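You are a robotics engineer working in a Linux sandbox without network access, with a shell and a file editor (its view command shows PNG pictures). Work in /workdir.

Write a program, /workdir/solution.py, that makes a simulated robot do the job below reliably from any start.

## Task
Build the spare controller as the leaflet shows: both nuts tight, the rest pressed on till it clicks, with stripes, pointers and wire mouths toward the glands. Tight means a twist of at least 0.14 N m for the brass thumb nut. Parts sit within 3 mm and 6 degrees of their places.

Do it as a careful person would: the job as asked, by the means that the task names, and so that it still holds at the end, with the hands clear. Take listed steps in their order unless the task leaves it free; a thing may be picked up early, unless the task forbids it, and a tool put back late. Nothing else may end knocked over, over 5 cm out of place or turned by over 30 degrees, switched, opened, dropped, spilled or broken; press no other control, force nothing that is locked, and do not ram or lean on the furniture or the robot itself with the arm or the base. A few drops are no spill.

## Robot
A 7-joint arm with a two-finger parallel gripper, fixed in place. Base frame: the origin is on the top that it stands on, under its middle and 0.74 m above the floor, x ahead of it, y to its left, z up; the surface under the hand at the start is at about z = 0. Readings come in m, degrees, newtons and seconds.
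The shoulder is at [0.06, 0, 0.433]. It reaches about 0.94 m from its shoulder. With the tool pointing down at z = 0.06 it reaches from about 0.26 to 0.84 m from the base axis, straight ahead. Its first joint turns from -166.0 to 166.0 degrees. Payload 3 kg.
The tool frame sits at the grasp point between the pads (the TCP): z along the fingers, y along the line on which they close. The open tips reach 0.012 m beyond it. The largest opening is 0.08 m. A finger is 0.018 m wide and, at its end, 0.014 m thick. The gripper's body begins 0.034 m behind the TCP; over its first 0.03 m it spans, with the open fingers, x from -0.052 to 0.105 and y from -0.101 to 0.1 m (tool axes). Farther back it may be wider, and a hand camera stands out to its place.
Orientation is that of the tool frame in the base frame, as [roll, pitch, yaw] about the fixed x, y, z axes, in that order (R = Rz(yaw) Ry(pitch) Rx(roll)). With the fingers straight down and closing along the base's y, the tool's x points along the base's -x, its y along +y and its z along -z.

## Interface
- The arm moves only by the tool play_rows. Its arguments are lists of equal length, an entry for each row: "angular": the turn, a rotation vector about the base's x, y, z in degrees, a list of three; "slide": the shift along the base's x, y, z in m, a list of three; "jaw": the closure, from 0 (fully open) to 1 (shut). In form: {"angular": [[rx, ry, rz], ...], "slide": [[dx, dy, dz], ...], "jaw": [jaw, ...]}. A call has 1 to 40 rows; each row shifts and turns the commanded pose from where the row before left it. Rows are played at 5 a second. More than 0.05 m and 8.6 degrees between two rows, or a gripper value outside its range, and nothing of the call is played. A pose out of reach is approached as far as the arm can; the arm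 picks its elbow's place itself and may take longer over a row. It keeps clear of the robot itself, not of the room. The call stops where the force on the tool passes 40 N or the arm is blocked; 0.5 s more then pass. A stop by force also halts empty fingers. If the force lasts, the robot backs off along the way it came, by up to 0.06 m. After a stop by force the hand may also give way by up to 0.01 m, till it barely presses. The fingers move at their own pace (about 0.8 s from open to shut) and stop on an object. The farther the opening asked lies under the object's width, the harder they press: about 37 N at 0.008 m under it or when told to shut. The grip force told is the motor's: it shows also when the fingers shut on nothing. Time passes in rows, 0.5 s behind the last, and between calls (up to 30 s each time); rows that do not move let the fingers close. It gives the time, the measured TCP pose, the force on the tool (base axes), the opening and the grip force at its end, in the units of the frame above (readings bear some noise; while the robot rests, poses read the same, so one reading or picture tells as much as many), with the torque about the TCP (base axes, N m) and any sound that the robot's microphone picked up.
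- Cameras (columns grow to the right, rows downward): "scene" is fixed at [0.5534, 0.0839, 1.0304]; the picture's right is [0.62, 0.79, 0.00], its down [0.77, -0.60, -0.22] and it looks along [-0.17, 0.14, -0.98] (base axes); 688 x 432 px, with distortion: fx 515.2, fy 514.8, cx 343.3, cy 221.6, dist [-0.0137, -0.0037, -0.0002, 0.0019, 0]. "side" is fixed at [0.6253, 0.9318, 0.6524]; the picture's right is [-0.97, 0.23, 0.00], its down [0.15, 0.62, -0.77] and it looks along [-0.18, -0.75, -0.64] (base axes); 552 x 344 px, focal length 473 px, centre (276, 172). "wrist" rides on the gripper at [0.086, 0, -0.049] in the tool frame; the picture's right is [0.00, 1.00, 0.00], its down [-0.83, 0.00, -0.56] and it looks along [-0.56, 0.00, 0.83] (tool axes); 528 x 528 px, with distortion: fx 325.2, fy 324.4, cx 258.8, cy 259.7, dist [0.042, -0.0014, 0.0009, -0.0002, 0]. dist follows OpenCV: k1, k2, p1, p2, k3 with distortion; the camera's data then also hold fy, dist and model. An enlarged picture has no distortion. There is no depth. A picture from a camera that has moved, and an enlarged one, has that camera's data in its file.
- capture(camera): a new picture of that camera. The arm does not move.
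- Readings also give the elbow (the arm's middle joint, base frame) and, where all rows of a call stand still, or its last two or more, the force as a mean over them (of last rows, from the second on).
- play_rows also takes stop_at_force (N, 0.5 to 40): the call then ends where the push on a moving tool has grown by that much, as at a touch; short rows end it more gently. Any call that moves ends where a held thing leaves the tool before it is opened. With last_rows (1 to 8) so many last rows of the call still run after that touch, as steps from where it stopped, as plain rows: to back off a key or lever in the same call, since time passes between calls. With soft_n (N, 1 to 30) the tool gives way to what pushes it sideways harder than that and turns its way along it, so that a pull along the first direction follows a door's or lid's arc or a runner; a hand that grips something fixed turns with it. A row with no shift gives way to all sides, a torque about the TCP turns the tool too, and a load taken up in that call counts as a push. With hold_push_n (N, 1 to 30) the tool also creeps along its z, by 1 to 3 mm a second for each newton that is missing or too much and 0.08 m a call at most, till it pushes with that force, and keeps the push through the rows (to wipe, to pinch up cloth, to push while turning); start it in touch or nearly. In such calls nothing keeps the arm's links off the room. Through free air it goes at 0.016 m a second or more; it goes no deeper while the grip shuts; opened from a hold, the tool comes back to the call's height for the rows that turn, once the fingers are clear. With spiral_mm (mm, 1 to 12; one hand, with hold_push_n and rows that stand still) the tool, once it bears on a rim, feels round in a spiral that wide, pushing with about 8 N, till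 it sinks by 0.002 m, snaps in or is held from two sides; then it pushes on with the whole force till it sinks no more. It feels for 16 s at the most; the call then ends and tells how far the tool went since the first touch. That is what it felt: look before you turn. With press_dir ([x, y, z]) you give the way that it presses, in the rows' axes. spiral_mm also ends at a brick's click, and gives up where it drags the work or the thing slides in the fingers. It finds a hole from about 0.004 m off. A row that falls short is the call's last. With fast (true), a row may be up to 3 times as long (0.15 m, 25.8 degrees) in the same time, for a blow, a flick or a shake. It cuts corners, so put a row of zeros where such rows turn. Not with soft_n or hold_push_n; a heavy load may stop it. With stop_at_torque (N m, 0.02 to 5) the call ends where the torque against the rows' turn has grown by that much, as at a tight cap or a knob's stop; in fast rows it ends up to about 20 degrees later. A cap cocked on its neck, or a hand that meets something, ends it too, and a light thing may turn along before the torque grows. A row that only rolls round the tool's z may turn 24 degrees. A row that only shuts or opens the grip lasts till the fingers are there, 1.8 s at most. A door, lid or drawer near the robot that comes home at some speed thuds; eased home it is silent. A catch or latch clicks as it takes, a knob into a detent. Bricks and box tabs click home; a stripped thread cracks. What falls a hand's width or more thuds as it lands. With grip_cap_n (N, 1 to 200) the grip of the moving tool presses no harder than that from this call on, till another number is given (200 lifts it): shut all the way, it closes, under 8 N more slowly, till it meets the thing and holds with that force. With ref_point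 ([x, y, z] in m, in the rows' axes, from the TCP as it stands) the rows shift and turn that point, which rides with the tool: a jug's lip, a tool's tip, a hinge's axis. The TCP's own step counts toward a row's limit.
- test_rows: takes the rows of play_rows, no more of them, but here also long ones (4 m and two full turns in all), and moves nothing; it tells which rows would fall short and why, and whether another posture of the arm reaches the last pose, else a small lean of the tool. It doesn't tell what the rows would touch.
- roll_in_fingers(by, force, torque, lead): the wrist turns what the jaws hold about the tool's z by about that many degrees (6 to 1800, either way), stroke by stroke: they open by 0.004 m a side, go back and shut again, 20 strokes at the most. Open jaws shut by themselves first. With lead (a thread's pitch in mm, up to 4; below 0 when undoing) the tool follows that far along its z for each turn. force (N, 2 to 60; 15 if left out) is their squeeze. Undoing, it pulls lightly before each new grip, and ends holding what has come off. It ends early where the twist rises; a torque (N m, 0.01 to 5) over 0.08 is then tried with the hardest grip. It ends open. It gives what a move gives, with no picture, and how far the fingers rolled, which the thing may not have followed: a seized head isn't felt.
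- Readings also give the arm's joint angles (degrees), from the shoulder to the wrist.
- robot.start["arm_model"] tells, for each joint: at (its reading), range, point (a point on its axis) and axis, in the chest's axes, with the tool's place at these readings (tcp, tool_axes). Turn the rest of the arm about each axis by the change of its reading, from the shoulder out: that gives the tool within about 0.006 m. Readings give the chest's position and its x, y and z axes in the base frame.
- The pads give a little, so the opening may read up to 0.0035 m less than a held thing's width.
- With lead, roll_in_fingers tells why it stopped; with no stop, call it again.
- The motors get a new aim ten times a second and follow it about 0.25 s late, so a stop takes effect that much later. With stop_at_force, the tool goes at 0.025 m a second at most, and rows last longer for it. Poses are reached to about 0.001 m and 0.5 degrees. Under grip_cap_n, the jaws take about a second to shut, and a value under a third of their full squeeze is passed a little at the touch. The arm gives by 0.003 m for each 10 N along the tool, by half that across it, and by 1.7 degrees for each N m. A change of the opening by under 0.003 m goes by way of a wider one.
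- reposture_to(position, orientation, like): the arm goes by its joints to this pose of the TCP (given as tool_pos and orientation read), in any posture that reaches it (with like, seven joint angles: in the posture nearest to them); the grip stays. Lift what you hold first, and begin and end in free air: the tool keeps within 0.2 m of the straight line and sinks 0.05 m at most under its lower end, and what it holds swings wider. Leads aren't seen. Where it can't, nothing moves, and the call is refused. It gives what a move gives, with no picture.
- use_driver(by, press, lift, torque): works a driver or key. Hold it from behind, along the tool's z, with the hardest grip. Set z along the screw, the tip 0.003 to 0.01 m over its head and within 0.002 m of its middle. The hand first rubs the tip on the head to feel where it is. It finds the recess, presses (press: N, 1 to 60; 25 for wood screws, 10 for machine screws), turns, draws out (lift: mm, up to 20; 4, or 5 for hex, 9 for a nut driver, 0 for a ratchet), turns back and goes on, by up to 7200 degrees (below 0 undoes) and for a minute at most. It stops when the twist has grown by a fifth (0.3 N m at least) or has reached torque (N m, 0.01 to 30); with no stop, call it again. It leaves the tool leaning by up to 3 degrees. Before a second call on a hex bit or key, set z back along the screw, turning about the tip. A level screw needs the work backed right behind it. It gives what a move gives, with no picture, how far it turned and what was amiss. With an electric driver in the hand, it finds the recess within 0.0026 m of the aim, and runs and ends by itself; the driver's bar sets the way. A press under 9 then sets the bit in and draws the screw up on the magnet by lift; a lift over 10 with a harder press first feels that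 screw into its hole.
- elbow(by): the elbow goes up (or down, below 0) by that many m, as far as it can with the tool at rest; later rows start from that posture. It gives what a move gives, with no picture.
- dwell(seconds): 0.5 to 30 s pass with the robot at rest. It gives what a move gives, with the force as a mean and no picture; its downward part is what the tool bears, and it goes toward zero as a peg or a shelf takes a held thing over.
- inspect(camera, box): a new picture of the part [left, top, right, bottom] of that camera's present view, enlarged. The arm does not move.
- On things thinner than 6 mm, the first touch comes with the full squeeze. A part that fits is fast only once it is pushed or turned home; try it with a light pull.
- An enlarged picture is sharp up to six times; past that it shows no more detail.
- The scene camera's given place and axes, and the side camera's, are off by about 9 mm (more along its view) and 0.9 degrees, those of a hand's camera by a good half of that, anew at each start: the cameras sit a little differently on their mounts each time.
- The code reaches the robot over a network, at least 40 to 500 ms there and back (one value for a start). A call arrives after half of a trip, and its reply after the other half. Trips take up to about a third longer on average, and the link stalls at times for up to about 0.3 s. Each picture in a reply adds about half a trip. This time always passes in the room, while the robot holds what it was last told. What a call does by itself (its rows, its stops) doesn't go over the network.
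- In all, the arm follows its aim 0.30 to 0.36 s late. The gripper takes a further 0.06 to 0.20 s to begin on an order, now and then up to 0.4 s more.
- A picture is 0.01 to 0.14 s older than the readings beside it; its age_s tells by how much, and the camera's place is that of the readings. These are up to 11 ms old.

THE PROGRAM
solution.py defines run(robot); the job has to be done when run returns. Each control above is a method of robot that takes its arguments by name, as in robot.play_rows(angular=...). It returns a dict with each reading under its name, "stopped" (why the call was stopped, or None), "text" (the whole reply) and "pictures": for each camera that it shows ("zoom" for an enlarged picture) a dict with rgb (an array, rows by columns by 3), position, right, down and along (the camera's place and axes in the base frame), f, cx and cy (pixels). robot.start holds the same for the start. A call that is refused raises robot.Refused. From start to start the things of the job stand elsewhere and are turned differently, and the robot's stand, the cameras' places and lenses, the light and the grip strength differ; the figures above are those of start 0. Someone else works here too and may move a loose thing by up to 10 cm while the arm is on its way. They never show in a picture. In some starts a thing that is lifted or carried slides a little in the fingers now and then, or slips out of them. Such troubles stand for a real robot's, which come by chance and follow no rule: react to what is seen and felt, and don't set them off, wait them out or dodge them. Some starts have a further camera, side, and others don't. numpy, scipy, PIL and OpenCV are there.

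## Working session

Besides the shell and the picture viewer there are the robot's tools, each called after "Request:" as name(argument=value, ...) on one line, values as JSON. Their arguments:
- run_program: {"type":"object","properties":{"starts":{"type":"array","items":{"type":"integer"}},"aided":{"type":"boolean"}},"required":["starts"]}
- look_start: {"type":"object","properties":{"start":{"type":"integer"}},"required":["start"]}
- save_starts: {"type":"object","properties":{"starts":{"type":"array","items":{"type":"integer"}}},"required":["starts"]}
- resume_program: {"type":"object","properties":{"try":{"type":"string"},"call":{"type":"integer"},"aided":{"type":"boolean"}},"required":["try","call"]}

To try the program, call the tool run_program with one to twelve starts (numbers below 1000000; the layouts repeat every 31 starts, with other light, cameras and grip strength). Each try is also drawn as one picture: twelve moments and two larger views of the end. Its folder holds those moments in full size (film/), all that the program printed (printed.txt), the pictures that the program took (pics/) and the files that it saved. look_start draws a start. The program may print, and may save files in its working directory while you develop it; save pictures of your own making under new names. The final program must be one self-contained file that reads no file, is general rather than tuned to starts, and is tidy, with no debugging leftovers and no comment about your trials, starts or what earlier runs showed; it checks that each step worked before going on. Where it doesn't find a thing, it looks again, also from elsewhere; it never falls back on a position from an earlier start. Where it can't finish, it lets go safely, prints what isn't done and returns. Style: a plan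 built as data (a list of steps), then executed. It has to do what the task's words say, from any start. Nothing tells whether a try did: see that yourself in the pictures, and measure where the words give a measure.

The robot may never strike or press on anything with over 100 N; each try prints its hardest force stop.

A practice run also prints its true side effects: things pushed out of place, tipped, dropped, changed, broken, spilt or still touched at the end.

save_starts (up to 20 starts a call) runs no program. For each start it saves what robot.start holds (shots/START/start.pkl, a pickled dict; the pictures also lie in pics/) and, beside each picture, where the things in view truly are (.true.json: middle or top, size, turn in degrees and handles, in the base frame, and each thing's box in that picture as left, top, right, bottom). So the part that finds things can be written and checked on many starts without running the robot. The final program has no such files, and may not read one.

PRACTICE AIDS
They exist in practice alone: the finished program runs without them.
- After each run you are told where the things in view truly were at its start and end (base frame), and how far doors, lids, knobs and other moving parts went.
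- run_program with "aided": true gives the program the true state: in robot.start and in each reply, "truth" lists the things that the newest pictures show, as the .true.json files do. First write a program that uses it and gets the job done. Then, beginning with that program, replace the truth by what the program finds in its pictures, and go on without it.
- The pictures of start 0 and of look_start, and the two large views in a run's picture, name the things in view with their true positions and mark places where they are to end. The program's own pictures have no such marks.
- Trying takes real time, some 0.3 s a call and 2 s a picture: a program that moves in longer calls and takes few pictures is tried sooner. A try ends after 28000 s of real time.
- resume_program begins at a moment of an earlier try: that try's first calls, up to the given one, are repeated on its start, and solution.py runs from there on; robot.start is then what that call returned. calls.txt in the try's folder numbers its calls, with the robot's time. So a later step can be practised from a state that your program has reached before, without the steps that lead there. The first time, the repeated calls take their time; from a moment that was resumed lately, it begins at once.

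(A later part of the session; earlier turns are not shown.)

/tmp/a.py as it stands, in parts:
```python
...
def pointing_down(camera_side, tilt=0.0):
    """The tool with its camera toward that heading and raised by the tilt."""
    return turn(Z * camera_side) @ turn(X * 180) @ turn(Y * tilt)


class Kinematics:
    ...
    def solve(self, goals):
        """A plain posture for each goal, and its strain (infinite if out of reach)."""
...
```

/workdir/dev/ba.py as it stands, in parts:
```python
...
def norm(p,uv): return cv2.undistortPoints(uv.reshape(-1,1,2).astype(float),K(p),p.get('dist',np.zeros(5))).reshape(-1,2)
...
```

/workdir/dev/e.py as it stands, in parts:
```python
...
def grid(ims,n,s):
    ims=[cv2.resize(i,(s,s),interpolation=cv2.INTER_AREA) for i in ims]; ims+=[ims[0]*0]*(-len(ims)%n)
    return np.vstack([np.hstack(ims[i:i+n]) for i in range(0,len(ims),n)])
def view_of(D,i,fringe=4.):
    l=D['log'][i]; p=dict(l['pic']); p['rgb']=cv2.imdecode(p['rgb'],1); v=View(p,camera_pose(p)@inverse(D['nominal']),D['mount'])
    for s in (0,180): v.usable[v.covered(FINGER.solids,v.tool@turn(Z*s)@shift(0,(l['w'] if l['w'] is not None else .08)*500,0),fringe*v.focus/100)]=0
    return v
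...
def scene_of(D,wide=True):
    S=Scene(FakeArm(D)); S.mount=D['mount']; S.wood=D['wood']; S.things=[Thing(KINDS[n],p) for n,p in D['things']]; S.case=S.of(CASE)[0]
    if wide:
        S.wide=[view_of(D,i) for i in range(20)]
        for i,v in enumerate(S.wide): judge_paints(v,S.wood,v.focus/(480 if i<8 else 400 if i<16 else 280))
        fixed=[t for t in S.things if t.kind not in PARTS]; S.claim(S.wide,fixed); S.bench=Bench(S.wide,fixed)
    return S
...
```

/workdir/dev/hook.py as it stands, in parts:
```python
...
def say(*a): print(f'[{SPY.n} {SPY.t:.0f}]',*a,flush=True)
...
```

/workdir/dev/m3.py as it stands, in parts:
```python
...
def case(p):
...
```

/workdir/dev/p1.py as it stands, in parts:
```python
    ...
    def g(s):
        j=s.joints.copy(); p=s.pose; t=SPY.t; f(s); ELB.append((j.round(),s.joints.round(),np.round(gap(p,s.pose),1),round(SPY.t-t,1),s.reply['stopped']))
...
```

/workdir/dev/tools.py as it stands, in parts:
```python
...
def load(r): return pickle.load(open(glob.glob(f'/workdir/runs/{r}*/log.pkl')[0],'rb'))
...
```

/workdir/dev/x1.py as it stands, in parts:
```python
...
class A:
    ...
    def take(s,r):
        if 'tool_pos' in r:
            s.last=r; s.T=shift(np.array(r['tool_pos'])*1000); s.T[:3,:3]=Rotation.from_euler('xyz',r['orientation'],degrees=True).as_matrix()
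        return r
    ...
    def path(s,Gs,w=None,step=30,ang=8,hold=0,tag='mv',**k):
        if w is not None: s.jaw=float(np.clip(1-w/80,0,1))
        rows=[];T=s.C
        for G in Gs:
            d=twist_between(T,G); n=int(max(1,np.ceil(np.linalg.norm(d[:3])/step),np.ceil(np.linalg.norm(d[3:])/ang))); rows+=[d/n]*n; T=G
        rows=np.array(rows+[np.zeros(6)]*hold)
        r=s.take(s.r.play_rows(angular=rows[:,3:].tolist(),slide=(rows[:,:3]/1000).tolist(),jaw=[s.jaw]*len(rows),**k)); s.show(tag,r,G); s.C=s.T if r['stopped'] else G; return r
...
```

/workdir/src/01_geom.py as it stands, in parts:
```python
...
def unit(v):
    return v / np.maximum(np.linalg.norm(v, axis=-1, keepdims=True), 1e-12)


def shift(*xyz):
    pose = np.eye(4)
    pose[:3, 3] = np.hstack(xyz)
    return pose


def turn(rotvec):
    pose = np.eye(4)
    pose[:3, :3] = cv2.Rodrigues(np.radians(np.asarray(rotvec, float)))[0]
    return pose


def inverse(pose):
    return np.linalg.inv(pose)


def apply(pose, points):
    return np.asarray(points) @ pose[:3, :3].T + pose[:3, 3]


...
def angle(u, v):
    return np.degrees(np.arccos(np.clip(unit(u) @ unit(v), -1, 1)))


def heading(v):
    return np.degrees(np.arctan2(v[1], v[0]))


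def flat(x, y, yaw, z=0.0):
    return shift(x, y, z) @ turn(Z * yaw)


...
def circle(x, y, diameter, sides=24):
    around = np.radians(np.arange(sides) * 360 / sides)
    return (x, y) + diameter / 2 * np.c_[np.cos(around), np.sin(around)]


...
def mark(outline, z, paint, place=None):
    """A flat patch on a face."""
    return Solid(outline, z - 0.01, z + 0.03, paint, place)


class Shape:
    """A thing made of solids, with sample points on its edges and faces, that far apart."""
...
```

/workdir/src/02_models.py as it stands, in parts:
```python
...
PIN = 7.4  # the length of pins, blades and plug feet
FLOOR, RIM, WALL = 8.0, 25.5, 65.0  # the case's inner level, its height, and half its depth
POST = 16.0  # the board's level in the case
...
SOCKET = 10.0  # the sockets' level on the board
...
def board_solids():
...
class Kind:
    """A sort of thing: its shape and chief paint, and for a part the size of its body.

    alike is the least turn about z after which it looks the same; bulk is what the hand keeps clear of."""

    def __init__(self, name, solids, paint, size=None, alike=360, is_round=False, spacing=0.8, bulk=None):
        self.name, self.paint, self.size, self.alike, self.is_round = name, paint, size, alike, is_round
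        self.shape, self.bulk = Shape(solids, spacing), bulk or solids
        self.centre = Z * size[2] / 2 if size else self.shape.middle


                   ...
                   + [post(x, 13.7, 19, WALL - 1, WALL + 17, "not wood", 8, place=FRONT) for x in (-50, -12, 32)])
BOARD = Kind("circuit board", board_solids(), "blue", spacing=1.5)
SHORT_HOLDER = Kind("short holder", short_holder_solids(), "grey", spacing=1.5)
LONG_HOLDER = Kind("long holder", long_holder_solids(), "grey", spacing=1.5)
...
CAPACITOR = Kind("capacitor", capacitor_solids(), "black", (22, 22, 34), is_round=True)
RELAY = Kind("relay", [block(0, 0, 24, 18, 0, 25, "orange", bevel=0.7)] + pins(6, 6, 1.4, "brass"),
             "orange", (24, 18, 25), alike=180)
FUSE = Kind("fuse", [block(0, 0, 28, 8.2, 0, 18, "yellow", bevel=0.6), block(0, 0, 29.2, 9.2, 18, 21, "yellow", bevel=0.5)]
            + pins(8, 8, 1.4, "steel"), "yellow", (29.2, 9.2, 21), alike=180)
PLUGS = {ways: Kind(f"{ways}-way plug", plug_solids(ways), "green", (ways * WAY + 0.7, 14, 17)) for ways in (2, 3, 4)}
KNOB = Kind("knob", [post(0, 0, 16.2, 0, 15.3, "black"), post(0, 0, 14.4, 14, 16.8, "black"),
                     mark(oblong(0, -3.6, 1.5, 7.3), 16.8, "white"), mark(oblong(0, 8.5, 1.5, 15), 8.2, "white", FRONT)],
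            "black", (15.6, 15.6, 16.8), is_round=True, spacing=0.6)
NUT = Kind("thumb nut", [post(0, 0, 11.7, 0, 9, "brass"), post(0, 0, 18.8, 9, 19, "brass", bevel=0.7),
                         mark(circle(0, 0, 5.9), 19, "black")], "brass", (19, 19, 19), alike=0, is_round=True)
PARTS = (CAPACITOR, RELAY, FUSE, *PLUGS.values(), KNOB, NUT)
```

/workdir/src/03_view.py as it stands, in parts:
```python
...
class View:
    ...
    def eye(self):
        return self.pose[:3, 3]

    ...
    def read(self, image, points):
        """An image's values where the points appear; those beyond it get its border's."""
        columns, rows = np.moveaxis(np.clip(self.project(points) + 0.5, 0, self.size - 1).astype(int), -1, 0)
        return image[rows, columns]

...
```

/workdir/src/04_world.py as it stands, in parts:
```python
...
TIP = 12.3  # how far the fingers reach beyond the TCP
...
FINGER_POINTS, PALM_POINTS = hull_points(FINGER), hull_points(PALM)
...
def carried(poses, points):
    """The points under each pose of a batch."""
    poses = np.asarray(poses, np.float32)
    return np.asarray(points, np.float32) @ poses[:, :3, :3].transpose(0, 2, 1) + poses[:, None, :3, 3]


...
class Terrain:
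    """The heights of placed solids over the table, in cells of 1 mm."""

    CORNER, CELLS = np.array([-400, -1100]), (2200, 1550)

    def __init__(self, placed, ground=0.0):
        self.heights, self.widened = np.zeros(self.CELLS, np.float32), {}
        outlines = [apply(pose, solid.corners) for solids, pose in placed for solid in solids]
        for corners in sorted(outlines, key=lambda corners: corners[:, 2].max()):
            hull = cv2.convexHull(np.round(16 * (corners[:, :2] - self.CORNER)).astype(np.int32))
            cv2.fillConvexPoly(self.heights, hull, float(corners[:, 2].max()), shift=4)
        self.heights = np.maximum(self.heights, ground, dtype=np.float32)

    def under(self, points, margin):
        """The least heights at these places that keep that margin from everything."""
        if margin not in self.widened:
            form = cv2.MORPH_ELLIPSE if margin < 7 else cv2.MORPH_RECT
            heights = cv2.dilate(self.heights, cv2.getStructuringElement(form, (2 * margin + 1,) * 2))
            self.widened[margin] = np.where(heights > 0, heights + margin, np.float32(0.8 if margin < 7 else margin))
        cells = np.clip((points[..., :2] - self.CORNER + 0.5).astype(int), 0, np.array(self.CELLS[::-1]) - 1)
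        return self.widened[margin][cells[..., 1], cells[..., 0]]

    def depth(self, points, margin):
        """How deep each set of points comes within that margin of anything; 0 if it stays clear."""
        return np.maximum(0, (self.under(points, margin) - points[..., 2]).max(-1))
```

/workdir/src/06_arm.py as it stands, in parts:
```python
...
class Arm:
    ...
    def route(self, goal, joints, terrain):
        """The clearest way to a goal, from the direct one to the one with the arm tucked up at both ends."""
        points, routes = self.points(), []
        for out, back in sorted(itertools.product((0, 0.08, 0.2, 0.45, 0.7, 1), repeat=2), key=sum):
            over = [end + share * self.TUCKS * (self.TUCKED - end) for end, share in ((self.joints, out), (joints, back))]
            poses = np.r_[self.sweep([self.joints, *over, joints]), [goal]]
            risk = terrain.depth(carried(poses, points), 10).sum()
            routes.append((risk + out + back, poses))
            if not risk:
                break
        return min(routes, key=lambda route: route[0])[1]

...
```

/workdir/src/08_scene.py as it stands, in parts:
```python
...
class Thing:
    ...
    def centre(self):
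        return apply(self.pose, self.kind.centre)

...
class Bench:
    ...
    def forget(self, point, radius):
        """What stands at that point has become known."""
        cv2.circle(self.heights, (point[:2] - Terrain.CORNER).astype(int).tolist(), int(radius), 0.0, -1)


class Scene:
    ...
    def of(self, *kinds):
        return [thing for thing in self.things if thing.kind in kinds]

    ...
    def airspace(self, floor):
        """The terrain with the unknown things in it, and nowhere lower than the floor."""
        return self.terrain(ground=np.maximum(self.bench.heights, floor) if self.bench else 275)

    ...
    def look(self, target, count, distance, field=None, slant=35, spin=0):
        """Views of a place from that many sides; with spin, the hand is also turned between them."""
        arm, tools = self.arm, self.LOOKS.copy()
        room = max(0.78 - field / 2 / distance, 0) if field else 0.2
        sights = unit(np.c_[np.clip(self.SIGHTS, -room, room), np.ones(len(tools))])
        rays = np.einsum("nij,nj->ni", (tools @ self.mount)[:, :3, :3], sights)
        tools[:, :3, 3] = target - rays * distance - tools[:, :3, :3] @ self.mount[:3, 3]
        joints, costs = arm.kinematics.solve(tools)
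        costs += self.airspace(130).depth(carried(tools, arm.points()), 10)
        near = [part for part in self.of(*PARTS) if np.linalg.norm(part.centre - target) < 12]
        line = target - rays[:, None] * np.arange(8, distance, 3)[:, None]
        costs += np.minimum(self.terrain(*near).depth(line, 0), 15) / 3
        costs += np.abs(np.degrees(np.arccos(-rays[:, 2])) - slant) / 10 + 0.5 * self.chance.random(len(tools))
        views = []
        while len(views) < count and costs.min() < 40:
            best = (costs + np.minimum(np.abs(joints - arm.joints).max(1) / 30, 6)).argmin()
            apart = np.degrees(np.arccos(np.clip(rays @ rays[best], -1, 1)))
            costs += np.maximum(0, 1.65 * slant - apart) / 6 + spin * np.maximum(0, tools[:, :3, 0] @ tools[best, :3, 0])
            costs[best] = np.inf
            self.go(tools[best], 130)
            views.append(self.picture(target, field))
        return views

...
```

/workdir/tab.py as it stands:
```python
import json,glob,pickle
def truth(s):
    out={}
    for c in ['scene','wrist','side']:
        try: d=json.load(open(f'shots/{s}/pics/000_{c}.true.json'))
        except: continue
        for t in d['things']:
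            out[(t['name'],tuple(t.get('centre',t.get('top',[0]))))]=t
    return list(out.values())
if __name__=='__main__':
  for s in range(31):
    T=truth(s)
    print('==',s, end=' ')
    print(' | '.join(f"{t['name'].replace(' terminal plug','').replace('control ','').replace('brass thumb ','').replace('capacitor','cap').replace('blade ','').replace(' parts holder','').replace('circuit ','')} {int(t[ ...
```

```bash
cd /workdir && grep -l heard runs/*/printed.txt; grep -h -B3 -A2 heard runs/*/printed.txt | cut -c1-260; echo; sed -n 10,30p runs/014_start0/printed.txt | cut -c1-200; python3 - <<'E'
import sys; sys.path.insert(0,'dev'); sys.path.insert(0,'.')
from e import *
from tab import truth
import json,glob
D=load('021_start76'); print(D['start'].keys()); print(D['start']['text'][:1500])
for r in ('020_start74','021_start75','021_start76','021_start77','021_start81','021_start86'):
    D=load(r); T=dict(D['things']); print(r,(inverse(T['case'])@T['leaflet'])[:3,3],heading((inverse(T['case'])@T['leaflet'])[:3,0]).round(),T['case'][:2,3],np.hypot(*T['case'][:2,3]).round(),round(heading(T['case'][:3,1])-heading(T['case'][:3,3])))
E
```

```text
runs/014_start0/printed.txt
mv 546.4 [526.8 145.1  49.8] [ 1.8  0.2  5.6  0.1 -0.2 -0.1] F [-1.3, -0.7, 15.0] [-0.01, 0.03, 0.04] w 0.0149 37.0 ['mean force: [-0.9, -0.96, 14.84]']
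mv 548.0 [527.  144.   43.5] [ 2.  -0.9  0.3 -0.  -0.1 -0.2] F [3.3, -2.9, 0.8] [-0.04, -0.01, -0.04] w 0.0149 37.2 ['mean force: [3.2, -2.27, 0.77]']
mv 549.5 [526.9 143.8  42.4] [ 1.9 -1.1  0.2  0.1 -0.2 -0.1] F [4.8, -2.2, 1.0] [0.0, -0.03, -0.03] w 0.0149 37.2 ['mean force: [3.94, -1.67, 0.95]']
mv 551.1 [527.7 143.6  40.8] [ 2.7 -1.3 -0.4 -0.  -0.1 -0.1] F [3.4, -2.2, 0.0] [-0.03, -0.04, 0.0] w 0.0149 37.0 ['mean force: [2.68, -1.62, 1.19]', 'heard: snap']
mv 552.7 [527.7 143.6  40.8] [ 2.7 -1.3  0.6 -0.  -0.1 -0.1] F [4.1, -1.1, 1.4] [-0.03, 0.01, -0.01] w 0.0149 36.9 ['mean force: [4.38, -1.21, 1.22]']
    in control knob [1.51 0.47 5.8 ] [0.527, 0.145, 0.035] -136.0 0

mv 469.4 [522.4 188.1  48. ] [-0.   0.5  0.  -0.1  0.  -0.2] F [1.6, 0.2, -0.3] [0.01, 0.0, -0.01] w 0.0002 28.8 ['mean force: [-0.07, -0.21, -0.15]']
mv 471.0 [522.2 188.   46.8] [-0.2  0.4 -0.2 -0.1  0.  -0.2] F [-1.4, -0.6, 0.8] [0.0, 0.02, -0.02] w 0.0002 28.7 ['mean force: [-0.22, 0.16, 0.05]']
mv 472.6 [522.1 188.2  46.2] [-0.3  0.6  0.2 -0.1  0.  -0.2] F [-0.1, 0.5, -0.4] [-0.03, -0.01, 0.04] w 0.0002 28.4 ['mean force: [-0.02, 0.19, -0.15]']
mv 474.1 [522.2 188.2  45.1] [-0.2  0.6  0.1 -0.1  0.  -0.2] F [0.4, -0.3, -0.1] [-0.04, 0.0, -0.02] w 0.0002 28.9 ['mean force: [-0.07, 0.05, 0.01]']
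grip 480.0 [518.8 182.8  45.1]  F [-10.2, -13.0, 5.1] [0.05, -0.17, 0.9] w 0.0313 0.1 ['mean force: [-8.82, -12.19, 4.65]']
mv 481.1 [518.  181.3  45.6] [ -4.4  -6.3 -49.4  -0.5   0.1   1.8] F [-1.8, -3.1, 0.2] [0.04, 0.0, 0.27] w 0.0332 0.0 ['stopped in row 2: the force on the tool passed its limit at 45 N (the readings a
go 482.4 [516.9 180.2  45.8] [ 176.9 -140.3  -37.2   -1.3   -0.7    6. ] F [1.7, -3.6, 0.4] [-0.03, -0.05, 0.08] w 0.032 1.0 ['stopped: the force on the tool passed its limit at 53 N (the readings are
grip 483.4 [517.3 179.9  45.9]  F [-0.1, -4.1, 1.7] [0.02, -0.02, -0.03] w 0.0353 0.1 ['mean force: [0.19, -3.19, 0.66]']
mv 484.4 [517.3 179.3  38.5] [ 177.3 -141.2   15.5   -0.9   -0.7    5.4] F [-1.6, -2.3, 1.1] [0.02, 0.01, -0.04] w 0.0354 0.1 ['stopped in row 3: the force on the tool passed its limit at 40 N (the re
grip 485.8 [517.8 180.1  38.4]  F [-0.3, 0.1, 1.0] [0.0, -0.01, 0.03] w 0.0002 28.6 ['mean force: [-0.26, -0.67, 0.95]']
mv 487.1 [517.1 178.6 108.4] [-0.2 -0.7 -0.1 -0.1 -0.1  0. ] F [0.5, -0.8, -0.2] [-0.01, 0.0, -0.02] w 0.0002 28.5 
go 492.5 [530.7 249.9  73.5] [-0.3  0.3 -0.1 -0.1 -0.1  0. ] F [0.0, -0.6, -0.8] [0.01, 0.0, 0.0] w 0.0002 29.0 
mv 493.7 [531.4 249.2  54.3] [ 0.4 -0.4  0.7 -0.1 -0.1  0. ] F [-0.2, 0.5, 0.4] [0.01, 0.01, 0.0] w 0.0002 28.7 
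mv 497.4 [531.6 249.8  39.4] [ 0.6  0.2 -0.2 -0.1 -0.1  0. ] F [0.1, -1.2, -0.6] [-0.04, -0.03, 0.02] w 0.0002 28.4 
mv 499.1 [531.6 249.7  38.5] [ 0.6  0.1 -0.1 -0.1 -0.1  0. ] F [-1.0, 0.3, -0.2] [0.02, 0.02, -0.02] w 0.0002 28.9 ['mean force: [0.07, -0.22, -0.04]']
mv 500.6 [531.3 249.2  38.3] [ 0.3 -0.4  0.7  0.  -0.1 -0.1] F [0.4, 1.3, 2.7] [0.05, -0.01, 0.0] w 0.0002 29.0 ['mean force: [0.72, 1.01, 2.13]']
mv 502.2 [531.3 249.2  38.3] [ 0.3 -0.4  1.7 -0.1 -0.1 -0.1] F [0.2, 1.0, 3.5] [0.0, -0.02, -0.02] w 0.0002 28.3 ['mean force: [0.13, 0.73, 3.37]']
mv 503.8 [531.3 249.2  38.3] [ 0.3 -0.4  2.7 -0.1 -0.1 -0.1] F [-1.7, -0.3, 8.5] [0.0, 0.01, -0.03] w 0.0002 28.3 ['mean force: [-1.6, -0.38, 7.82]']
mv 505.3 [531.3 249.2  38.3] [ 0.3 -0.4  3.7 -0.1 -0.1 -0.1] F [-1.6, 1.1, 9.7] [0.0, 0.03, 0.0] w 0.0002 28.9 ['mean force: [-1.5, -0.31, 8.48]']
mv 506.9 [531.3 249.2  38.3] [ 0.3 -0.4  4.7 -0.1 -0.1 -0.1] F [-2.2, -0.2, 11.7] [-0.04, 0.06, -0.03] w 0.0002 28.4 ['mean force: [-2.62, -1.1, 10.81]']
mv 508.5 [531.3 249.2  38.3] [ 0.3 -0.4  5.7 -0.1 -0.1 -0.1] F [-5.3, -1.9, 16.6] [-0.05, 0.05, -0.01] w 0.0002 28.5 ['mean force: [-4.53, -1.98, 15.72]']
dict_keys(['stopped', 'text', 't', 'tool_pos', 'orientation', 'contact_force', 'ft_torque', 'gripper_width', 'grasp_force', 'joint angles', 'elbow', 'chest position', 'chest axes', 'truth', 'arm_model'])
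t: 0.0
tool_pos: [0.4731, 0.1075, 0.3063]
orientation: [180.0, 0.0, -180.0]
contact_force: [-0.1, 0.3, -0.3]
ft_torque: [0.01, -0.01, -0.01]
gripper_width: 0.0798
grasp_force: 0.0
joint angles: [12.1, -9.1, 2.5, 149.7, 0.6, 39.3, 14.1]
elbow: [0.0885, 0.0093, 0.7572]
chest position: [-0.0, -0.0, 0.4332]
chest axes: [[1.0, 0.0, 0.0], [0.0, 1.0, 0.0], [0.0, 0.0, 1.0]]
020_start74 [-130.46  158.91    0.  ] -3.0 [359.88 334.56] 491.0 47
021_start75 [ -1.43 160.05   0.  ] -0.0 [548.52 145.6 ] 568.0 -60
021_start76 [  1.08 160.22   0.  ] 0.0 [455.56  17.11] 456.0 43
021_start77 [  9.66 168.04   0.  ] -1.0 [547.55  74.39] 553.0 -53
021_start81 [ 52.89 164.7    0.  ] -1.0 [ 284.99 -360.03] 459.0 52
021_start86 [ 10.3  161.61  -0.  ] -2.0 [548.71 145.21] 568.0 -60
```

```bash
cd /workdir && cp -r src /tmp/src_v1 && python3 - <<'E'
import re
def sub(f,a,b,n=1):
    s=open(f).read(); assert s.count(a)>=1,(f,a); open(f,'w').write(s.replace(a,b,n))
f='src/02_models.py'
sub(f,'''    alike is the least turn about z after which it looks the same; bulk is what the hand keeps clear of."""

    def __init__(self, name, solids, paint, size=None, alike=360, is_round=False, spacing=0.8, bulk=None):
        self.name, self.paint, self.size, self.alike, self.is_round = name, paint, size, alike, is_round
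        self.shape, self.bulk = Shape(solids, spacing), bulk or solids
        self.centre = Z * size[2] / 2 if size else self.shape.middle
''','''    alike is the least turn about z after which it looks the same, bulk what the hand keeps clear of,
    handle the middle and size of what the pads bear on, and entry how far it goes into or onto its seat."""

    def __init__(self, name, solids, paint, size=None, alike=360, is_round=False, spacing=0.8, bulk=None,
                 handle=None, entry=PIN):
        self.name, self.paint, self.size, self.alike, self.is_round = name, paint, size, alike, is_round
        self.shape, self.bulk, self.entry = Shape(solids, spacing), bulk or solids, entry
        self.centre = Z * size[2] / 2 if size else self.shape.middle
        self.handle = np.array(handle or (self.centre, size or 3 * [0]), float)
        self.pins = self.shape.corners[self.shape.corners[:, 2] < -1]
''')
sub(f,'''BOARD = Kind("circuit board", board_solids(), "blue", spacing=1.5)''','''BOARD = Kind("circuit board", board_solids(), "blue", spacing=1.5, handle=((0, 1, 14), (32, 18, 24)), entry=14.5)''')
sub(f,'''"yellow", (29.2, 9.2, 21), alike=180)''','''"yellow", (29.2, 9.2, 21), alike=180, handle=((0, 0, 19.5), (29.2, 9.2, 3)))''')
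sub(f,'''is_round=True, spacing=0.6)''','''is_round=True, spacing=0.6, handle=((0, 0, 7.7), (16.2, 16.2, 15.3)), entry=9.5)''')
sub(f,'''mark(circle(0, 0, 5.9), 19, "black")], "brass", (19, 19, 19), alike=0, is_round=True)
PARTS = (CAPACITOR, RELAY, FUSE, *PLUGS.values(), KNOB, NUT)''','''mark(circle(0, 0, 5.9), 19, "black")],
           "brass", (19, 19, 19), alike=0, is_round=True, handle=((0, 0, 14), (18.8, 18.8, 10)), entry=12.5)
PARTS = {CAPACITOR: 2, RELAY: 1, FUSE: 1, PLUGS[2]: 1, PLUGS[3]: 1, PLUGS[4]: 1, KNOB: 2, NUT: 2}
FLAT_THINGS = {BOARD: 70, LONG_HOLDER: 40, SHORT_HOLDER: 40}  # with the width of a patch of their paint
HOLDERS = {CAPACITOR: (SHORT_HOLDER, (-55, 0)), RELAY: (SHORT_HOLDER, (55,)), FUSE: (LONG_HOLDER, (-78,))}''')
E
cat > src/09_grasps.py <<'E'


# ---------------------------------------------------------------- holds and the choice of grasps

HOVER = 60  # how far above its goal the hand begins to come down
PAD = np.array([(x, 0, z) for x in np.linspace(-9, 9, 13) for z in np.linspace(-5.3, TIP, 13)])
PAD_DEPTHS = np.min([9 - np.abs(PAD[:, 0]), TIP - PAD[:, 2], PAD[:, 2] + 5.3], 0)


def above(tool, by=HOVER):
    return shift(0, 0, by) @ tool


class Hold:
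    """How a thing sits in the fingers: its pose in the tool's frame, or a batch of such poses.

    lean is its turn about the closing line from upright, with its foot away from the camera;
    bite is how far the pads reach over it, and pivot the middle of where they touch."""

    def __init__(self, kind, pose):
        self.kind, self.pose = kind, pose
        middle, size = kind.handle
        self.width = (size[0] + 0 * pose[..., 0, 0]) if kind.is_round else np.abs(pose[..., 1, :3]).round() @ size
        self.lean = np.degrees(np.arctan2(pose[..., 0, 2], -pose[..., 2, 2]))
        pad = (PAD - pose[..., None, :3, 3]) @ pose[..., :3, :3] - middle
        touching = (np.abs(pad) <= ((1.5, 1.5, size[2] / 2) if kind.is_round else size / 2)).all(-1)
        shares = touching / np.maximum(touching.sum(-1, keepdims=True), 1)
        self.bite, self.pivot = (touching * PAD_DEPTHS).max(-1), shares @ PAD
        spread = np.sqrt(np.maximum(0, shares @ (PAD ** 2).sum(1) - (self.pivot ** 2).sum(-1)))
        aside = np.linalg.norm((shares[..., None] * pad[..., :2]).sum(-2), axis=-1)
        self.weakness = 0.4 * np.maximum(0, 7 - self.bite) + 0.4 * np.maximum(0, 4.5 - spread) + aside / 3
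        self.swivels = (self.lean > 25) & (self.lean < 108) & (len(kind.pins) > 0)

    def swivelled(self, by):
        """The hold once the thing has turned by that much about the pivot."""
        turns = np.broadcast_to(np.eye(4), (*np.shape(by), 4, 4)).copy()
        turns[..., :3, :3] = Rotation.from_rotvec(np.multiply.outer(by, Y), degrees=True).as_matrix()
        turns[..., :3, 3] = self.pivot - (turns[..., :3, :3] @ self.pivot[..., None])[..., 0]
        return Hold(self.kind, turns @ self.pose)


def sunk(terrain, tools, openings, margin):
    """How far the hand, that far open, is too low at each pose to keep that margin from everything."""
    aside = np.float32(tools[:, None, :3, 1] * np.reshape(openings, (-1, 1, 1)) / 2)
    fingers = (carried(tools, FINGER_POINTS * (1, side, 1)) + side * aside for side in (-1, 1))
    return np.max([terrain.depth(carried(tools, PALM_POINTS), 7), *(terrain.depth(one, margin) for one in fingers)], 0)


def ways_round(kind, seats):
    """All poses in which a thing of that kind can take these seats."""
    return np.array([seat @ turn(Z * spin) for seat in seats for spin in range(0, 360, kind.alike or 30)]).reshape(-1, 4, 4)


class Planner:
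    """Chooses grasps and what follows them by costs; an infinite cost means that it can't be done."""

    GAPS = ((6, 2, 0), (4, 1, 1), (2.3, 0, 3))  # from each pad to the thing, the margin from others, the cost
    REACHES = np.array([shift(aside, 0, down) @ turn(Y * tilt) @ shift(0, 0, -3.5) for tilt in (-30, -15, 0, 15, 30, 45)
                        for aside in range(-15, 16, 3) for down in range(-18, 7, 3)])
    WALL_SPOTS = [flat(*spot) for spot in ((72, -WALL, -90), (-73, -WALL, -90), (-60, WALL, 90), (0, WALL, 90), (60, WALL, 90),
                                           *((96 * side, y, 90 - 90 * side) for side in (-1, 1) for y in (-40, 0, 40)))]
    TILTS = np.arange(-30, 46, 3)
    SWIVEL, HOLDER, TABLE = 2, 5, 12  # the costs of these detours

    def __init__(self, scene):
        self.scene = scene

    def strain(self, tools, costs):
        """The costs with the arm's strain at these poses and above them, and their nearness to unknown things."""
        costs, possible = costs.copy(), np.flatnonzero(costs < np.inf)
        if len(possible):
            coarse = np.round(tools[possible, :3] * (30, 30, 30, 0.1)).reshape(-1, 12)
            _, first, group = np.unique(coarse, axis=0, return_index=True, return_inverse=True)
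            some = tools[possible[first]]
            (low, one), (high, other) = map(self.scene.arm.kinematics.solve, (some, above(some)))
            strains = np.where(np.abs(low - high).max(1) < 60, one + other, np.inf) / 2
            strains += np.minimum(sunk(Terrain([], self.scene.bench.heights), some, 30, 2), 40) / 4
            costs[possible] += strains[group.ravel()]
        return costs

    def grasps(self, thing):
        """Tool poses from which the fingers can close on a thing, with the gap beside each pad and the costs."""
        kind, middle, frames = thing.kind, apply(thing.pose, thing.kind.handle[0]), []
        for azimuth in range(0, 360, 10 if kind.is_round else 180 if kind is BOARD else 90):
            closing = (thing.pose @ turn(Z * azimuth))[:3, 0]
            if abs(closing[2]) < 0.45:
                frame, ahead = shift(middle), unit(np.cross(Z, closing))
                frame[:3, :3] = np.c_[ahead, closing, np.cross(ahead, closing)]
                frames.append(frame)
        tools = (np.reshape(frames, (-1, 1, 4, 4)) @ self.REACHES).reshape(-1, 4, 4)
        hold = Hold(kind, inverse(tools) @ thing.pose)
        useful = (hold.bite > 2) & (hold.weakness < hold.weakness.min(initial=9) + 3)
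        tools, widths = tools[useful], hold.width[useful]
        terrain, found = self.scene.terrain(*[thing] * (kind in PARTS)), []
        closed, up = sunk(terrain, tools, widths, 0), unit(Z - tools[:, :3, 1] * tools[:, 2, 1:2])
        left = np.ones(len(tools), bool)
        for spare, margin, cost in self.GAPS:
            raised = tools[left]
            lifts = np.maximum(closed[left], sunk(terrain, raised, widths[left] + 2 * spare, margin))
            raised[:, :3, 3] += up[left] * (lifts / up[left, 2])[:, None]
            found.append((raised, np.full(len(raised), spare), np.full(len(raised), cost)))
            left[left] = lifts > closed[left] + 0.5
        tools, spares, costs = map(np.concatenate, zip(*found))
        hold = Hold(kind, inverse(tools) @ thing.pose)
        costs = costs + hold.weakness + np.degrees(np.arccos(np.clip(-tools[:, 2, 2], -1, 1))) / 20
        keep = hold.bite > 2
        return tools[keep], spares[keep], self.strain(tools[keep], costs[keep])

    def seatings(self, hold, seats, terrain):
        """The cost of bringing a held thing to each of these poses, for each hold of a batch."""
        tools = (seats @ inverse(hold.pose).reshape(-1, 1, 4, 4)).reshape(-1, 4, 4)
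        lean, width, weakness = (np.repeat(one, len(seats)) for one in (hold.lean, hold.width, hold.weakness))
        costs, upright = np.full(len(tools), np.inf), np.abs(lean) < 33
        lack = sunk(terrain, tools[upright], width[upright] + 4, 1)
        tight = np.minimum(sunk(terrain, tools[upright], width[upright] + 6, 3), 4) / 4
        costs[upright] = np.where(lack < 3.5, lack + tight, np.inf)
        return self.strain(tools, costs + np.abs(lean) / 10 + weakness).reshape(np.size(hold.lean), len(seats))

    def sockets(self, kind):
        """The poses in which a part can be parked in its holder."""
        holder, places = HOLDERS.get(kind, (None, ()))
        sockets = [thing.pose @ shift(x, 0, 14) for thing in self.scene.of(holder) for x in places]
        free = [socket for socket in sockets
                if all(np.linalg.norm(part.centre - apply(socket, kind.centre)) > 24 for part in self.scene.of(*PARTS))]
        return np.array([socket @ turn(Z * spin) for socket in free for spin in (0, 180)]).reshape(-1, 4, 4)

    def restings(self, hold):
        """The cost of setting a held thing down on the table with the hand at each tilt."""
        leans = np.subtract.outer(hold.lean, self.TILTS)[..., None] - np.array([0, 90, -90, 180, -180])
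        faces = (np.inf, 0, 0, 8, 8) if hold.kind in HOLDERS else (0, 3, 3, 8, 8)
        return (np.abs(leans) / 5 + faces).min(-1) + np.abs(self.TILTS) / 30

    def choices(self, hold, seats, *without):
        """For each hold of a batch: the costs of each seat, of each socket in a holder, and of the table."""
        detour = 1 if len(seats) else 0
        return (self.seatings(hold, seats, self.scene.terrain(*without, ground=POST + SOCKET)),
                self.seatings(hold, self.sockets(hold.kind), self.scene.terrain(*without)) + detour * self.HOLDER,
                self.restings(hold).reshape(-1, len(self.TILTS)) + detour * self.TABLE)

    def grasp_for(self, thing, seats, whim=0.0):
        """The best grasp for taking a thing to one of the seats, or just away; whim lets chance have a say."""
        tools, spares, costs = self.grasps(thing)
        tools, spares, costs = (one[costs < np.inf] for one in (tools, spares, costs))
        if not len(tools):
            return SimpleNamespace(thing=thing, cost=np.inf)
        hold = Hold(thing.kind, inverse(tools) @ thing.pose)
        direct, swivelled = np.hstack(self.choices(hold, seats, thing)).min(1), np.full(len(tools), np.inf)
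        if len(seats) and hold.swivels.any():
            some = Hold(thing.kind, hold.pose[hold.swivels])
            swivelled[hold.swivels] = np.hstack(self.choices(some.swivelled(some.lean), seats, thing)[:2]).min(1) + self.SWIVEL
        costs += np.minimum(direct, swivelled) + whim * self.scene.chance.random(len(tools))
        best = costs.argmin()
        return SimpleNamespace(thing=thing, cost=costs[best], hold=Hold(thing.kind, hold.pose[best]), spare=spares[best],
                               swivel=swivelled[best] < direct[best])

    def swivel_path(self, hold):
        """Tool poses that turn a loosely held part upright with its pins against the case's wall, or None."""
        steep = np.clip(hold.lean - 50, 0, 45)
        turned = np.linspace(0, hold.lean, 19)
        tools = np.array([pointing_down(0, tilt) for tilt in np.minimum(steep, hold.lean - turned)])
        poses = hold.swivelled(turned).pose
        tools[:, :3, 3] = -carried(tools @ poses, hold.kind.pins).min(1) * (1, 0, 1)
        tools[:, 2, 3] += RIM - 6.5 + 3 * np.minimum(1, turned / (hold.lean - steep))
        tools, poses = np.r_[[shift(5, 0, 0) @ tools[0]], tools, [shift(3, 0, 0) @ tools[-1]]], poses[np.r_[0, :19, 18]]
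        paths = self.scene.case.pose @ np.array(self.WALL_SPOTS)[:, None] @ tools
        terrain, others, costs = self.scene.terrain(), self.scene.terrain(self.scene.case), []
        for path in paths:
            depth = max(sunk(terrain, path, hold.width, 1).max(), others.depth(carried(path @ poses, hold.kind.shape.corners), 5).max())
            costs.append(depth if depth < 3 else np.inf)
        costs = self.strain(paths[:, ::10].reshape(-1, 4, 4), np.repeat(costs, 3)).reshape(-1, 3).mean(1)
        joints = self.scene.arm.kinematics.solve(paths[:, ::10].reshape(-1, 4, 4))[0].reshape(-1, 3, 7)
        costs += np.where(np.ptp(joints, axis=1).max(1) < 90, np.abs(joints[:, 0] - self.scene.arm.joints).max(1) / 200, np.inf)
        return paths[costs.argmin()] if costs.min() < np.inf else None

    def resting_place(self, hold):
        """The tool's pose for setting a held thing down on a clear piece of the table."""
        scene, bench, costs = self.scene, self.scene.bench, self.restings(hold)
        terrain = scene.terrain()
        free = bench.bare & bench.top & (terrain.under(bench.places, 0) < 1)
        room = bench.STEP * cv2.distanceTransform(np.uint8(free), cv2.DIST_L2, 5) - hold.kind.shape.radius
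        merits = np.minimum(room, 70) - np.abs(np.hypot(*bench.places[..., :2].transpose(2, 0, 1)) - 520) / 8
        merits -= np.linalg.norm(bench.places - scene.case.centre, axis=2) / 15 + 8 * scene.chance.random(room.shape)
        spots = bench.places.reshape(-1, 3)[np.argsort(-np.where(room > 10, merits, -1e9), axis=None)[:200:25]]
        tilts = np.argsort(costs)[:8]
        ways = np.array([pointing_down(side, self.TILTS[tilt]) for tilt in tilts for side in range(0, 360, 30)])
        points = carried(ways @ hold.pose, hold.kind.shape.corners)
        ways[:, :3, 3] = -np.c_[points[..., :2].mean(1), points[..., 2].min(1)]
        tools = np.concatenate([shift(spot) @ ways for spot in spots])
        lack = sunk(terrain, tools, hold.width + 10, 2)
        tools[:, 2, 3] += lack
        return tools[self.strain(tools, lack + np.tile(costs[tilts].repeat(12), len(spots))).argmin()]
E
cat > dev/g1.py <<'E'
from e import *
import resource
SEATS={CAPACITOR:[(-36,33,10),(-4,33,10)],RELAY:[(-52,-2,10)],FUSE:[(38,0,10)],PLUGS[2]:[(-50,-36,10)],PLUGS[3]:[(-12,-36,10)],PLUGS[4]:[(32,-36,10)],KNOB:[(34,34,10.5),(66,34,10.5)],NUT:[(-72,36,2),(72,-14,2)]}
def show(g,t0,extra=''):
    t=g.thing; s=f"{t.kind.name:13} r{np.hypot(*t.centre[:2]):4.0f} z{t.centre[2]:3.0f} t{angle(t.pose[:3,2],Z):3.0f} cost {g.cost:5.1f}"
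    if g.cost<np.inf:
        T=t.pose@inverse(g.hold.pose); s+=f" lean{g.hold.lean:4.0f} tilt{angle(-T[:3,2],Z):3.0f} w{g.hold.width:3.0f} bite{g.hold.bite:4.1f} gap{g.spare} {'swivel' if g.swivel else ''}"
    print(s,extra,f"{time.time()-t0:.1f}s")
for r in sys.argv[1:]:
    D=load(r); S=scene_of(D); P=Planner(S); print('==',r)
    for t in S.of(*PARTS): S.bench.forget(t.centre,t.kind.shape.radius+12)
    for t in S.of(*PARTS):
        c=apply(inverse(S.case.pose),t.centre)
        if abs(c[0])<96 and abs(c[1])<65:
            t0=time.time(); g=P.grasp_for(t,ways_round(t.kind,[])); show(g,t0,'clear')
            S.things.remove(t)
            if g.cost<np.inf: t.pose=P.resting_place(g.hold)@g.hold.pose; print('   to',t.centre.round(),angle(t.pose[:3,2],Z).round()); S.things.append(t)
    B=S.case.pose@shift(0,0,16)
    for kind,seats in [(BOARD,[(0,0,0)]),(NUT,SEATS[NUT])]+[(k,v) for k,v in SEATS.items() if k is not NUT]:
        seats=[B@shift(s) for s in seats]
        for t in S.of(kind)[:len(seats)]:
            t0=time.time(); g=P.grasp_for(t,ways_round(kind,seats)); ex=''; k=0; S.things.remove(t)
            if g.cost<np.inf:
                h=g.hold
                if g.swivel:
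                    p=P.swivel_path(h); ex+='nopath ' if p is None else f"at {apply(inverse(S.case.pose),p[-1][:3,3]).round()[:2]} "; h=h.swivelled(h.lean)
                c=P.choices(h,ways_round(kind,seats)); ex+=str([round(float(x.min(initial=99)),1) for x in c]); k=c[0].argmin()*len(seats)//c[0].size
            show(g,t0,ex); t.pose=seats.pop(k); S.things.append(t)
print(resource.getrusage(0).ru_maxrss//1000,'MB',len(FINGER_POINTS),len(PALM_POINTS))
E
export OMP_NUM_THREADS=1 OPENBLAS_NUM_THREADS=1; cd dev && python3 g1.py 020_start74 021_start75
```

```text
bash:  3989 Killed                     python3 g1.py 020_start74 021_start75
```

```bash
cd /workdir && python3 - <<'E'
def sub(f,a,b,n=1):
    s=open(f).read(); assert s.count(a)>=1,(f,a); open(f,'w').write(s.replace(a,b,n))
f='src/09_grasps.py'
sub(f,'''    aside = np.float32(tools[:, None, :3, 1] * np.reshape(openings, (-1, 1, 1)) / 2)
    fingers = (carried(tools, FINGER_POINTS * (1, side, 1)) + side * aside for side in (-1, 1))
    return np.max([terrain.depth(carried(tools, PALM_POINTS), 7), *(terrain.depth(one, margin) for one in fingers)], 0)
''','''    depths = terrain.sunk(tools, PALM_POINTS, 7)
    for side in (-1, 1):
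        fingers = tools.copy()
        fingers[:, :3, 3] += side * tools[:, :3, 1] * np.reshape(openings, (-1, 1)) / 2
        depths = np.maximum(depths, terrain.sunk(fingers, FINGER_POINTS * (1, side, 1), margin))
    return depths
''')
sub(f,'''others.depth(carried(path @ poses, hold.kind.shape.corners), 5).max())''','''others.sunk(path @ poses, hold.kind.shape.corners, 5).max())''')
f='src/04_world.py'
s=open(f).read()
s=s[:s.index('    def under(')]+'''    def under(self, points, margin):
        """The least heights at these places that keep that margin from everything."""
        if margin not in self.widened:
            form = cv2.MORPH_ELLIPSE if margin < 7 else cv2.MORPH_RECT
            heights = cv2.dilate(self.heights, cv2.getStructuringElement(form, (2 * margin + 1,) * 2))
            self.widened[margin] = np.where(heights > 0, heights + margin, np.float32(0.8 if margin < 7 else margin))
        columns, rows = (np.clip(points[..., k] - (self.CORNER[k] - 0.5), 0, self.CELLS[1 - k] - 1).astype(np.int32) for k in (0, 1))
        return self.widened[margin].take(rows * self.CELLS[1] + columns)

    def depth(self, points, margin):
        """How deep each set of points comes within that margin of anything; 0 if it stays clear."""
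        return np.maximum(0, (self.under(points, margin) - points[..., 2]).max(-1))

    def sunk(self, poses, points, margin):
        """That depth for the same points under each pose of a batch."""
        return np.concatenate([self.depth(carried(some, points), margin) for some in np.array_split(poses, 1 + len(poses) // 200)])
'''
s=s.replace("CORNER, CELLS = np.array([-400, -1100]), (2200, 1550)","CORNER, CELLS = (-400, -1100), (2200, 1550)")
s=s.replace('''    return np.asarray(points, np.float32) @ poses[:, :3, :3].transpose(0, 2, 1) + poses[:, None, :3, 3]''','''    return (poses[:, :3] @ np.float32(np.c_[points, np.ones(len(points))].T)).transpose(0, 2, 1)''')
open(f,'w').write(s)
sub('src/06_arm.py','terrain.depth(carried(poses, points), 10).sum()','terrain.sunk(poses, points, 10).sum()')
sub('src/08_scene.py','self.airspace(130).depth(carried(tools, arm.points()), 10)','self.airspace(130).sunk(tools, arm.points(), 10)')
E
export OMP_NUM_THREADS=1 OPENBLAS_NUM_THREADS=1; cd dev && python3 - <<'E'
from e import *
print(len(FINGER_POINTS),len(PALM_POINTS))
D=load('021_start75'); S=scene_of(D); P=Planner(S)
for t in S.of(*PARTS):
    t0=time.time(); tools,sp,c=P.grasps(t); print(t.kind.name,len(tools),np.isfinite(c).sum(),c.min(initial=99).round(1),(c<c.min(initial=99)+3).sum(),round(time.time()-t0,1))
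E
```

```text
301 829
capacitor 3602 3308 1.1 673 1.3
capacitor 0 0 99.0 0 1.4
knob 8012 6815 0.0 3672 2.7
knob 0 0 99.0 0 0.8
thumb nut 1918 1918 0.5 725 2.5
thumb nut 640 422 0.5 139 2.2
relay 621 621 9.9 163 0.6
fuse 0 0 99.0 0 0.3
4-way plug 801 565 1.8 20 0.6
3-way plug 1389 894 0.5 174 0.9
2-way plug 317 211 2.0 78 0.7
```

```bash
cd /workdir && python3 - <<'E'
def sub(f,a,b,n=1):
    s=open(f).read(); assert s.count(a)>=1,(f,a); open(f,'w').write(s.replace(a,b,n))
f='src/09_grasps.py'
sub(f,'''        keep = hold.bite > 2
        return tools[keep], spares[keep], self.strain(tools[keep], costs[keep])
''','''        costs = self.strain(tools, np.where(hold.bite > 2, costs, np.inf))
        order = np.argsort(costs)[:np.isfinite(costs).sum()]
        keep = order[np.sort(np.unique(np.round(tools[order, :3] * (20, 20, 20, 0.6)), axis=0, return_index=True)[1])[:1200]]
        return tools[keep], spares[keep], costs[keep]
''')
sub(f,'''        tools, spares, costs = (one[costs < np.inf] for one in (tools, spares, costs))
''','')
sub(f,"range(0, 360, kind.alike or 30)","range(0, 360, kind.alike or 90)")
E
export OMP_NUM_THREADS=1 OPENBLAS_NUM_THREADS=1; cd dev && python3 g1.py 020_start74 021_start75
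```

```text
== 020_start74
capacitor     r 585 z 32 t 10 cost   0.6 lean  -0 tilt 10 w 22 bite 7.5 gap6.0  clear 6.8s
   to [534.  13.  21.] 45.0
fuse          r 496 z 12 t 90 cost   1.5 lean -90 tilt  0 w 29 bite 5.9 gap6.0  clear 0.9s
   to [462.  92.   5.] 90.0
4-way plug    r 519 z 24 t  0 cost   1.0 lean  -0 tilt  0 w 14 bite 4.4 gap6.0  clear 1.2s
   to [613. 138.  16.] 0.0
circuit board r 340 z 13 t  0 cost   inf  0.3s
thumb nut     r 458 z  9 t  0 cost   1.4 lean   0 tilt  0 w 19 bite 7.5 gap6.0  [0.8, 99.0, 12.0] 5.7s
thumb nut     r 566 z  9 t  0 cost   1.4 lean   0 tilt  0 w 19 bite 7.3 gap6.0  [0.7, 99.0, 12.0] 5.8s
capacitor     r 350 z 10 t 90 cost   4.8 lean  90 tilt  5 w 22 bite 7.3 gap6.0 swivel at [-101.   40.] [1.8, 5.1, 22.5] 4.4s
capacitor     r 535 z 21 t 45 cost   2.0 lean  45 tilt  0 w 22 bite 8.8 gap6.0 swivel at [-105.   -0.] [0.0, 5.0, 22.5] 6.1s
relay         r 503 z  9 t 90 cost   2.3 lean  90 tilt  0 w 24 bite 8.8 gap6.0 swivel at [-73. -69.] [0.2, 5.2, 22.5] 2.7s
fuse          r 471 z  5 t 90 cost   6.7 lean  90 tilt  0 w 29 bite 7.3 gap6.0 swivel at [ 72. -69.] [3.9, 7.0, 22.5] 2.9s
2-way plug    r 460 z 16 t  0 cost   0.0 lean  -0 tilt  0 w 16 bite 7.3 gap6.0  [0.0, 99.0, 12.0] 2.1s
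3-way plug    r 843 z 16 t  0 cost   2.7 lean  -0 tilt  0 w 14 bite 7.3 gap6.0  [1.3, 99.0, 12.0] 2.0s
4-way plug    r 628 z 16 t  0 cost   0.0 lean  -0 tilt  0 w 14 bite 7.3 gap6.0  [0.0, 99.0, 12.0] 2.2s
knob          r 455 z  9 t  0 cost   0.2 lean  -0 tilt  0 w 16 bite 7.5 gap6.0  [0.2, 99.0, 12.0] 4.3s
knob          r 530 z  9 t  0 cost   0.2 lean   0 tilt  0 w 16 bite 8.8 gap6.0  [0.2, 99.0, 12.0] 3.3s
== 021_start75
capacitor     r 648 z 20 t 90 cost   inf clear 1.5s
circuit board r 819 z 13 t  0 cost   inf  0.3s
thumb nut     r 663 z  9 t  0 cost   1.4 lean   0 tilt  0 w 19 bite 7.3 gap6.0  [0.7, 99.0, 12.0] 4.9s
thumb nut     r 570 z  9 t  0 cost   1.3 lean   0 tilt  0 w 19 bite 7.5 gap6.0  [0.8, 99.0, 12.0] 3.4s
capacitor     r 461 z 11 t 90 cost   2.0 lean  90 tilt  0 w 22 bite 8.8 gap6.0 swivel at [101. -40.] [0.0, 5.0, 22.5] 3.3s
relay         r 578 z  9 t 90 cost   4.8 lean  90 tilt  0 w 24 bite 5.9 gap6.0 swivel at [-73. -63.] [0.8, 5.9, 22.5] 2.3s
fuse          r 553 z  4 t 90 cost   inf  0.2s
2-way plug    r 291 z 15 t  0 cost   4.2 lean  30 tilt 30 w 16 bite 7.5 gap6.0 swivel at [106.   0.] [0.1, 99.0, 12.0] 2.6s
3-way plug    r 399 z 16 t  0 cost   0.2 lean   0 tilt  0 w 14 bite 8.8 gap6.0  [0.0, 99.0, 12.0] 2.3s
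4-way plug    r 483 z 16 t  0 cost   2.0 lean  -0 tilt  0 w 14 bite 8.8 gap6.0  [1.0, 99.0, 12.0] 1.9s
knob          r 535 z  9 t  0 cost   0.2 lean   0 tilt  0 w 16 bite 7.5 gap6.0  [0.2, 99.0, 12.0] 4.4s
knob          r 333 z  7 t 87 cost   inf  0.7s
700 MB 301 829
```

```bash
cd /workdir && python3 - <<'E'
def sub(f,a,b,n=1):
    s=open(f).read(); assert s.count(a)>=1,(f,a); open(f,'w').write(s.replace(a,b,n))
f='src/09_grasps.py'
sub(f,"sunk(terrain, tools, widths, 0)","sunk(terrain, tools, widths + 2.5, 0)")
sub(f,'''        kind, middle, frames = thing.kind, apply(thing.pose, thing.kind.handle[0]), []
''','''        kind, middle, tools = thing.kind, apply(thing.pose, thing.kind.handle[0]), [np.zeros((0, 4, 4))]
''')
sub(f,'''                frames.append(frame)
        tools = (np.reshape(frames, (-1, 1, 4, 4)) @ self.REACHES).reshape(-1, 4, 4)
        hold = Hold(kind, inverse(tools) @ thing.pose)
        useful = (hold.bite > 2) & (hold.weakness < hold.weakness.min(initial=9) + 3)
        tools, widths = tools[useful], hold.width[useful]
        terrain, found = self.scene.terrain(*[thing] * (kind in PARTS)), []
''','''                hold = Hold(kind, inverse(frame @ self.REACHES) @ thing.pose)
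                tools.append(frame @ self.REACHES[(hold.bite > 2) & (hold.weakness < hold.weakness.min() + 2.5)])
        tools = np.concatenate(tools)
        terrain, found = self.scene.terrain(*[thing] * (kind in PARTS)), []
        widths = Hold(kind, inverse(tools) @ thing.pose).width
''')
sub(f,'''        self.width = (size[0] + 0 * pose[..., 0, 0]) if kind.is_round else np.abs(pose[..., 1, :3]).round() @ size
''','''        self.width = np.where(np.abs(pose[..., 1, 0]) > 0.7, size[0], size[1])[()]
''')
sub(f,'''        pad = (PAD - pose[..., None, :3, 3]) @ pose[..., :3, :3] - middle
''','''        pad = carried(shift(-middle) @ inverse(pose), PAD)
''')
sub(f,'''        shares = touching / np.maximum(touching.sum(-1, keepdims=True), 1)
''','''        shares = touching / np.maximum(touching.sum(-1, keepdims=True, dtype=np.float32), 1)
''')
sub(f,'''PAD = np.array([''','''PAD = np.float32([''')
sub('src/04_world.py','''    return (poses[:, :3] @ np.float32(np.c_[points, np.ones(len(points))].T)).transpose(0, 2, 1)''','''    return (poses[..., :3, :] @ np.float32(np.c_[points, np.ones(len(points))].T)).swapaxes(-1, -2)''')
E
export OMP_NUM_THREADS=1 OPENBLAS_NUM_THREADS=1; cd dev && python3 g1.py 021_start76 | tail -20; python3 - <<'E'
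from e import *
D=load('021_start75'); S=scene_of(D,False)
ims=[]
for t in S.of(*PARTS):
    c=apply(inverse(S.case.pose),t.centre); print(t.kind.name,c.round(),(inverse(S.case.pose)@t.pose)[:3,2].round(2))
print(len(D['log']))
for i in (16,17,18,19): ims.append(view_of(D,i).rgb[:,:,::-1])
cv2.imwrite('../pics/a.png',grid(ims,2,560))
E
```

```text
== 021_start76
4-way plug    r 506 z 24 t  0 cost   0.0 lean   0 tilt  0 w 31 bite 8.8 gap6.0  clear 0.9s
   to [ 427. -352.   16.] 0.0
circuit board r 242 z 13 t  0 cost   inf  0.2s
thumb nut     r 335 z  9 t  0 cost   2.3 lean   0 tilt  0 w 19 bite 7.3 gap6.0  [0.7, 99.0, 12.0] 4.3s
thumb nut     r 535 z 10 t  0 cost   1.4 lean   0 tilt  0 w 19 bite 7.3 gap6.0  [0.7, 99.0, 12.0] 3.6s
capacitor     r 603 z 11 t 90 cost   2.5 lean  90 tilt  5 w 22 bite 8.8 gap6.0 swivel at [ 72. -70.] [0.1, 5.1, 22.5] 3.0s
capacitor     r 778 z 11 t 90 cost   3.7 lean 105 tilt 16 w 22 bite 7.3 gap6.0 swivel at [-106.    0.] [0.2, 99.0, 22.5] 2.6s
relay         r 590 z  9 t 90 cost   7.9 lean  60 tilt 30 w 24 bite 7.5 gap4.0 swivel at [-93.  40.] [1.0, 6.0, 22.5] 2.2s
fuse          r 842 z  5 t 90 cost   inf  0.4s
2-way plug    r 538 z 16 t  0 cost   0.3 lean  -0 tilt  0 w 16 bite 8.8 gap6.0  [0.3, 99.0, 12.0] 1.7s
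3-way plug    r 341 z 16 t  0 cost   1.2 lean  -0 tilt  0 w 14 bite 8.8 gap6.0  [0.2, 99.0, 12.0] 2.0s
4-way plug    r 553 z 16 t  0 cost   0.0 lean  -0 tilt  0 w 14 bite 8.8 gap6.0  [0.0, 99.0, 12.0] 2.2s
knob          r 379 z  9 t  0 cost   0.6 lean   0 tilt  0 w 16 bite 8.8 gap6.0  [0.2, 99.0, 12.0] 2.9s
knob          r 465 z  9 t  0 cost   0.2 lean  -0 tilt  0 w 16 bite 7.5 gap6.0  [0.2, 99.0, 12.0] 2.6s
457 MB 301 829
capacitor [  35. -215.   11.] [-0.76  0.65 -0.  ]
capacitor [-64.  50.  20.] [1. 0. 0.]
knob [ -39. -209.    9.] [-0.  0.  1.]
knob [289. -20.   7.] [ 1.   -0.02  0.05]
thumb nut [-51.  97.   9.] [-0.  0.  1.]
thumb nut [ 95. 125.   9.] [-0.  0.  1.]
relay [42. 80.  9.] [ 0.07 -1.    0.  ]
fuse [75. 80.  4.] [0.99 0.1  0.  ]
4-way plug [249. 133.  16.] [-0.  0.  1.]
3-way plug [ 111. -161.   16.] [-0.  0.  1.]
2-way plug [ 211. -205.   15.] [-0.  0.  1.]
53
```

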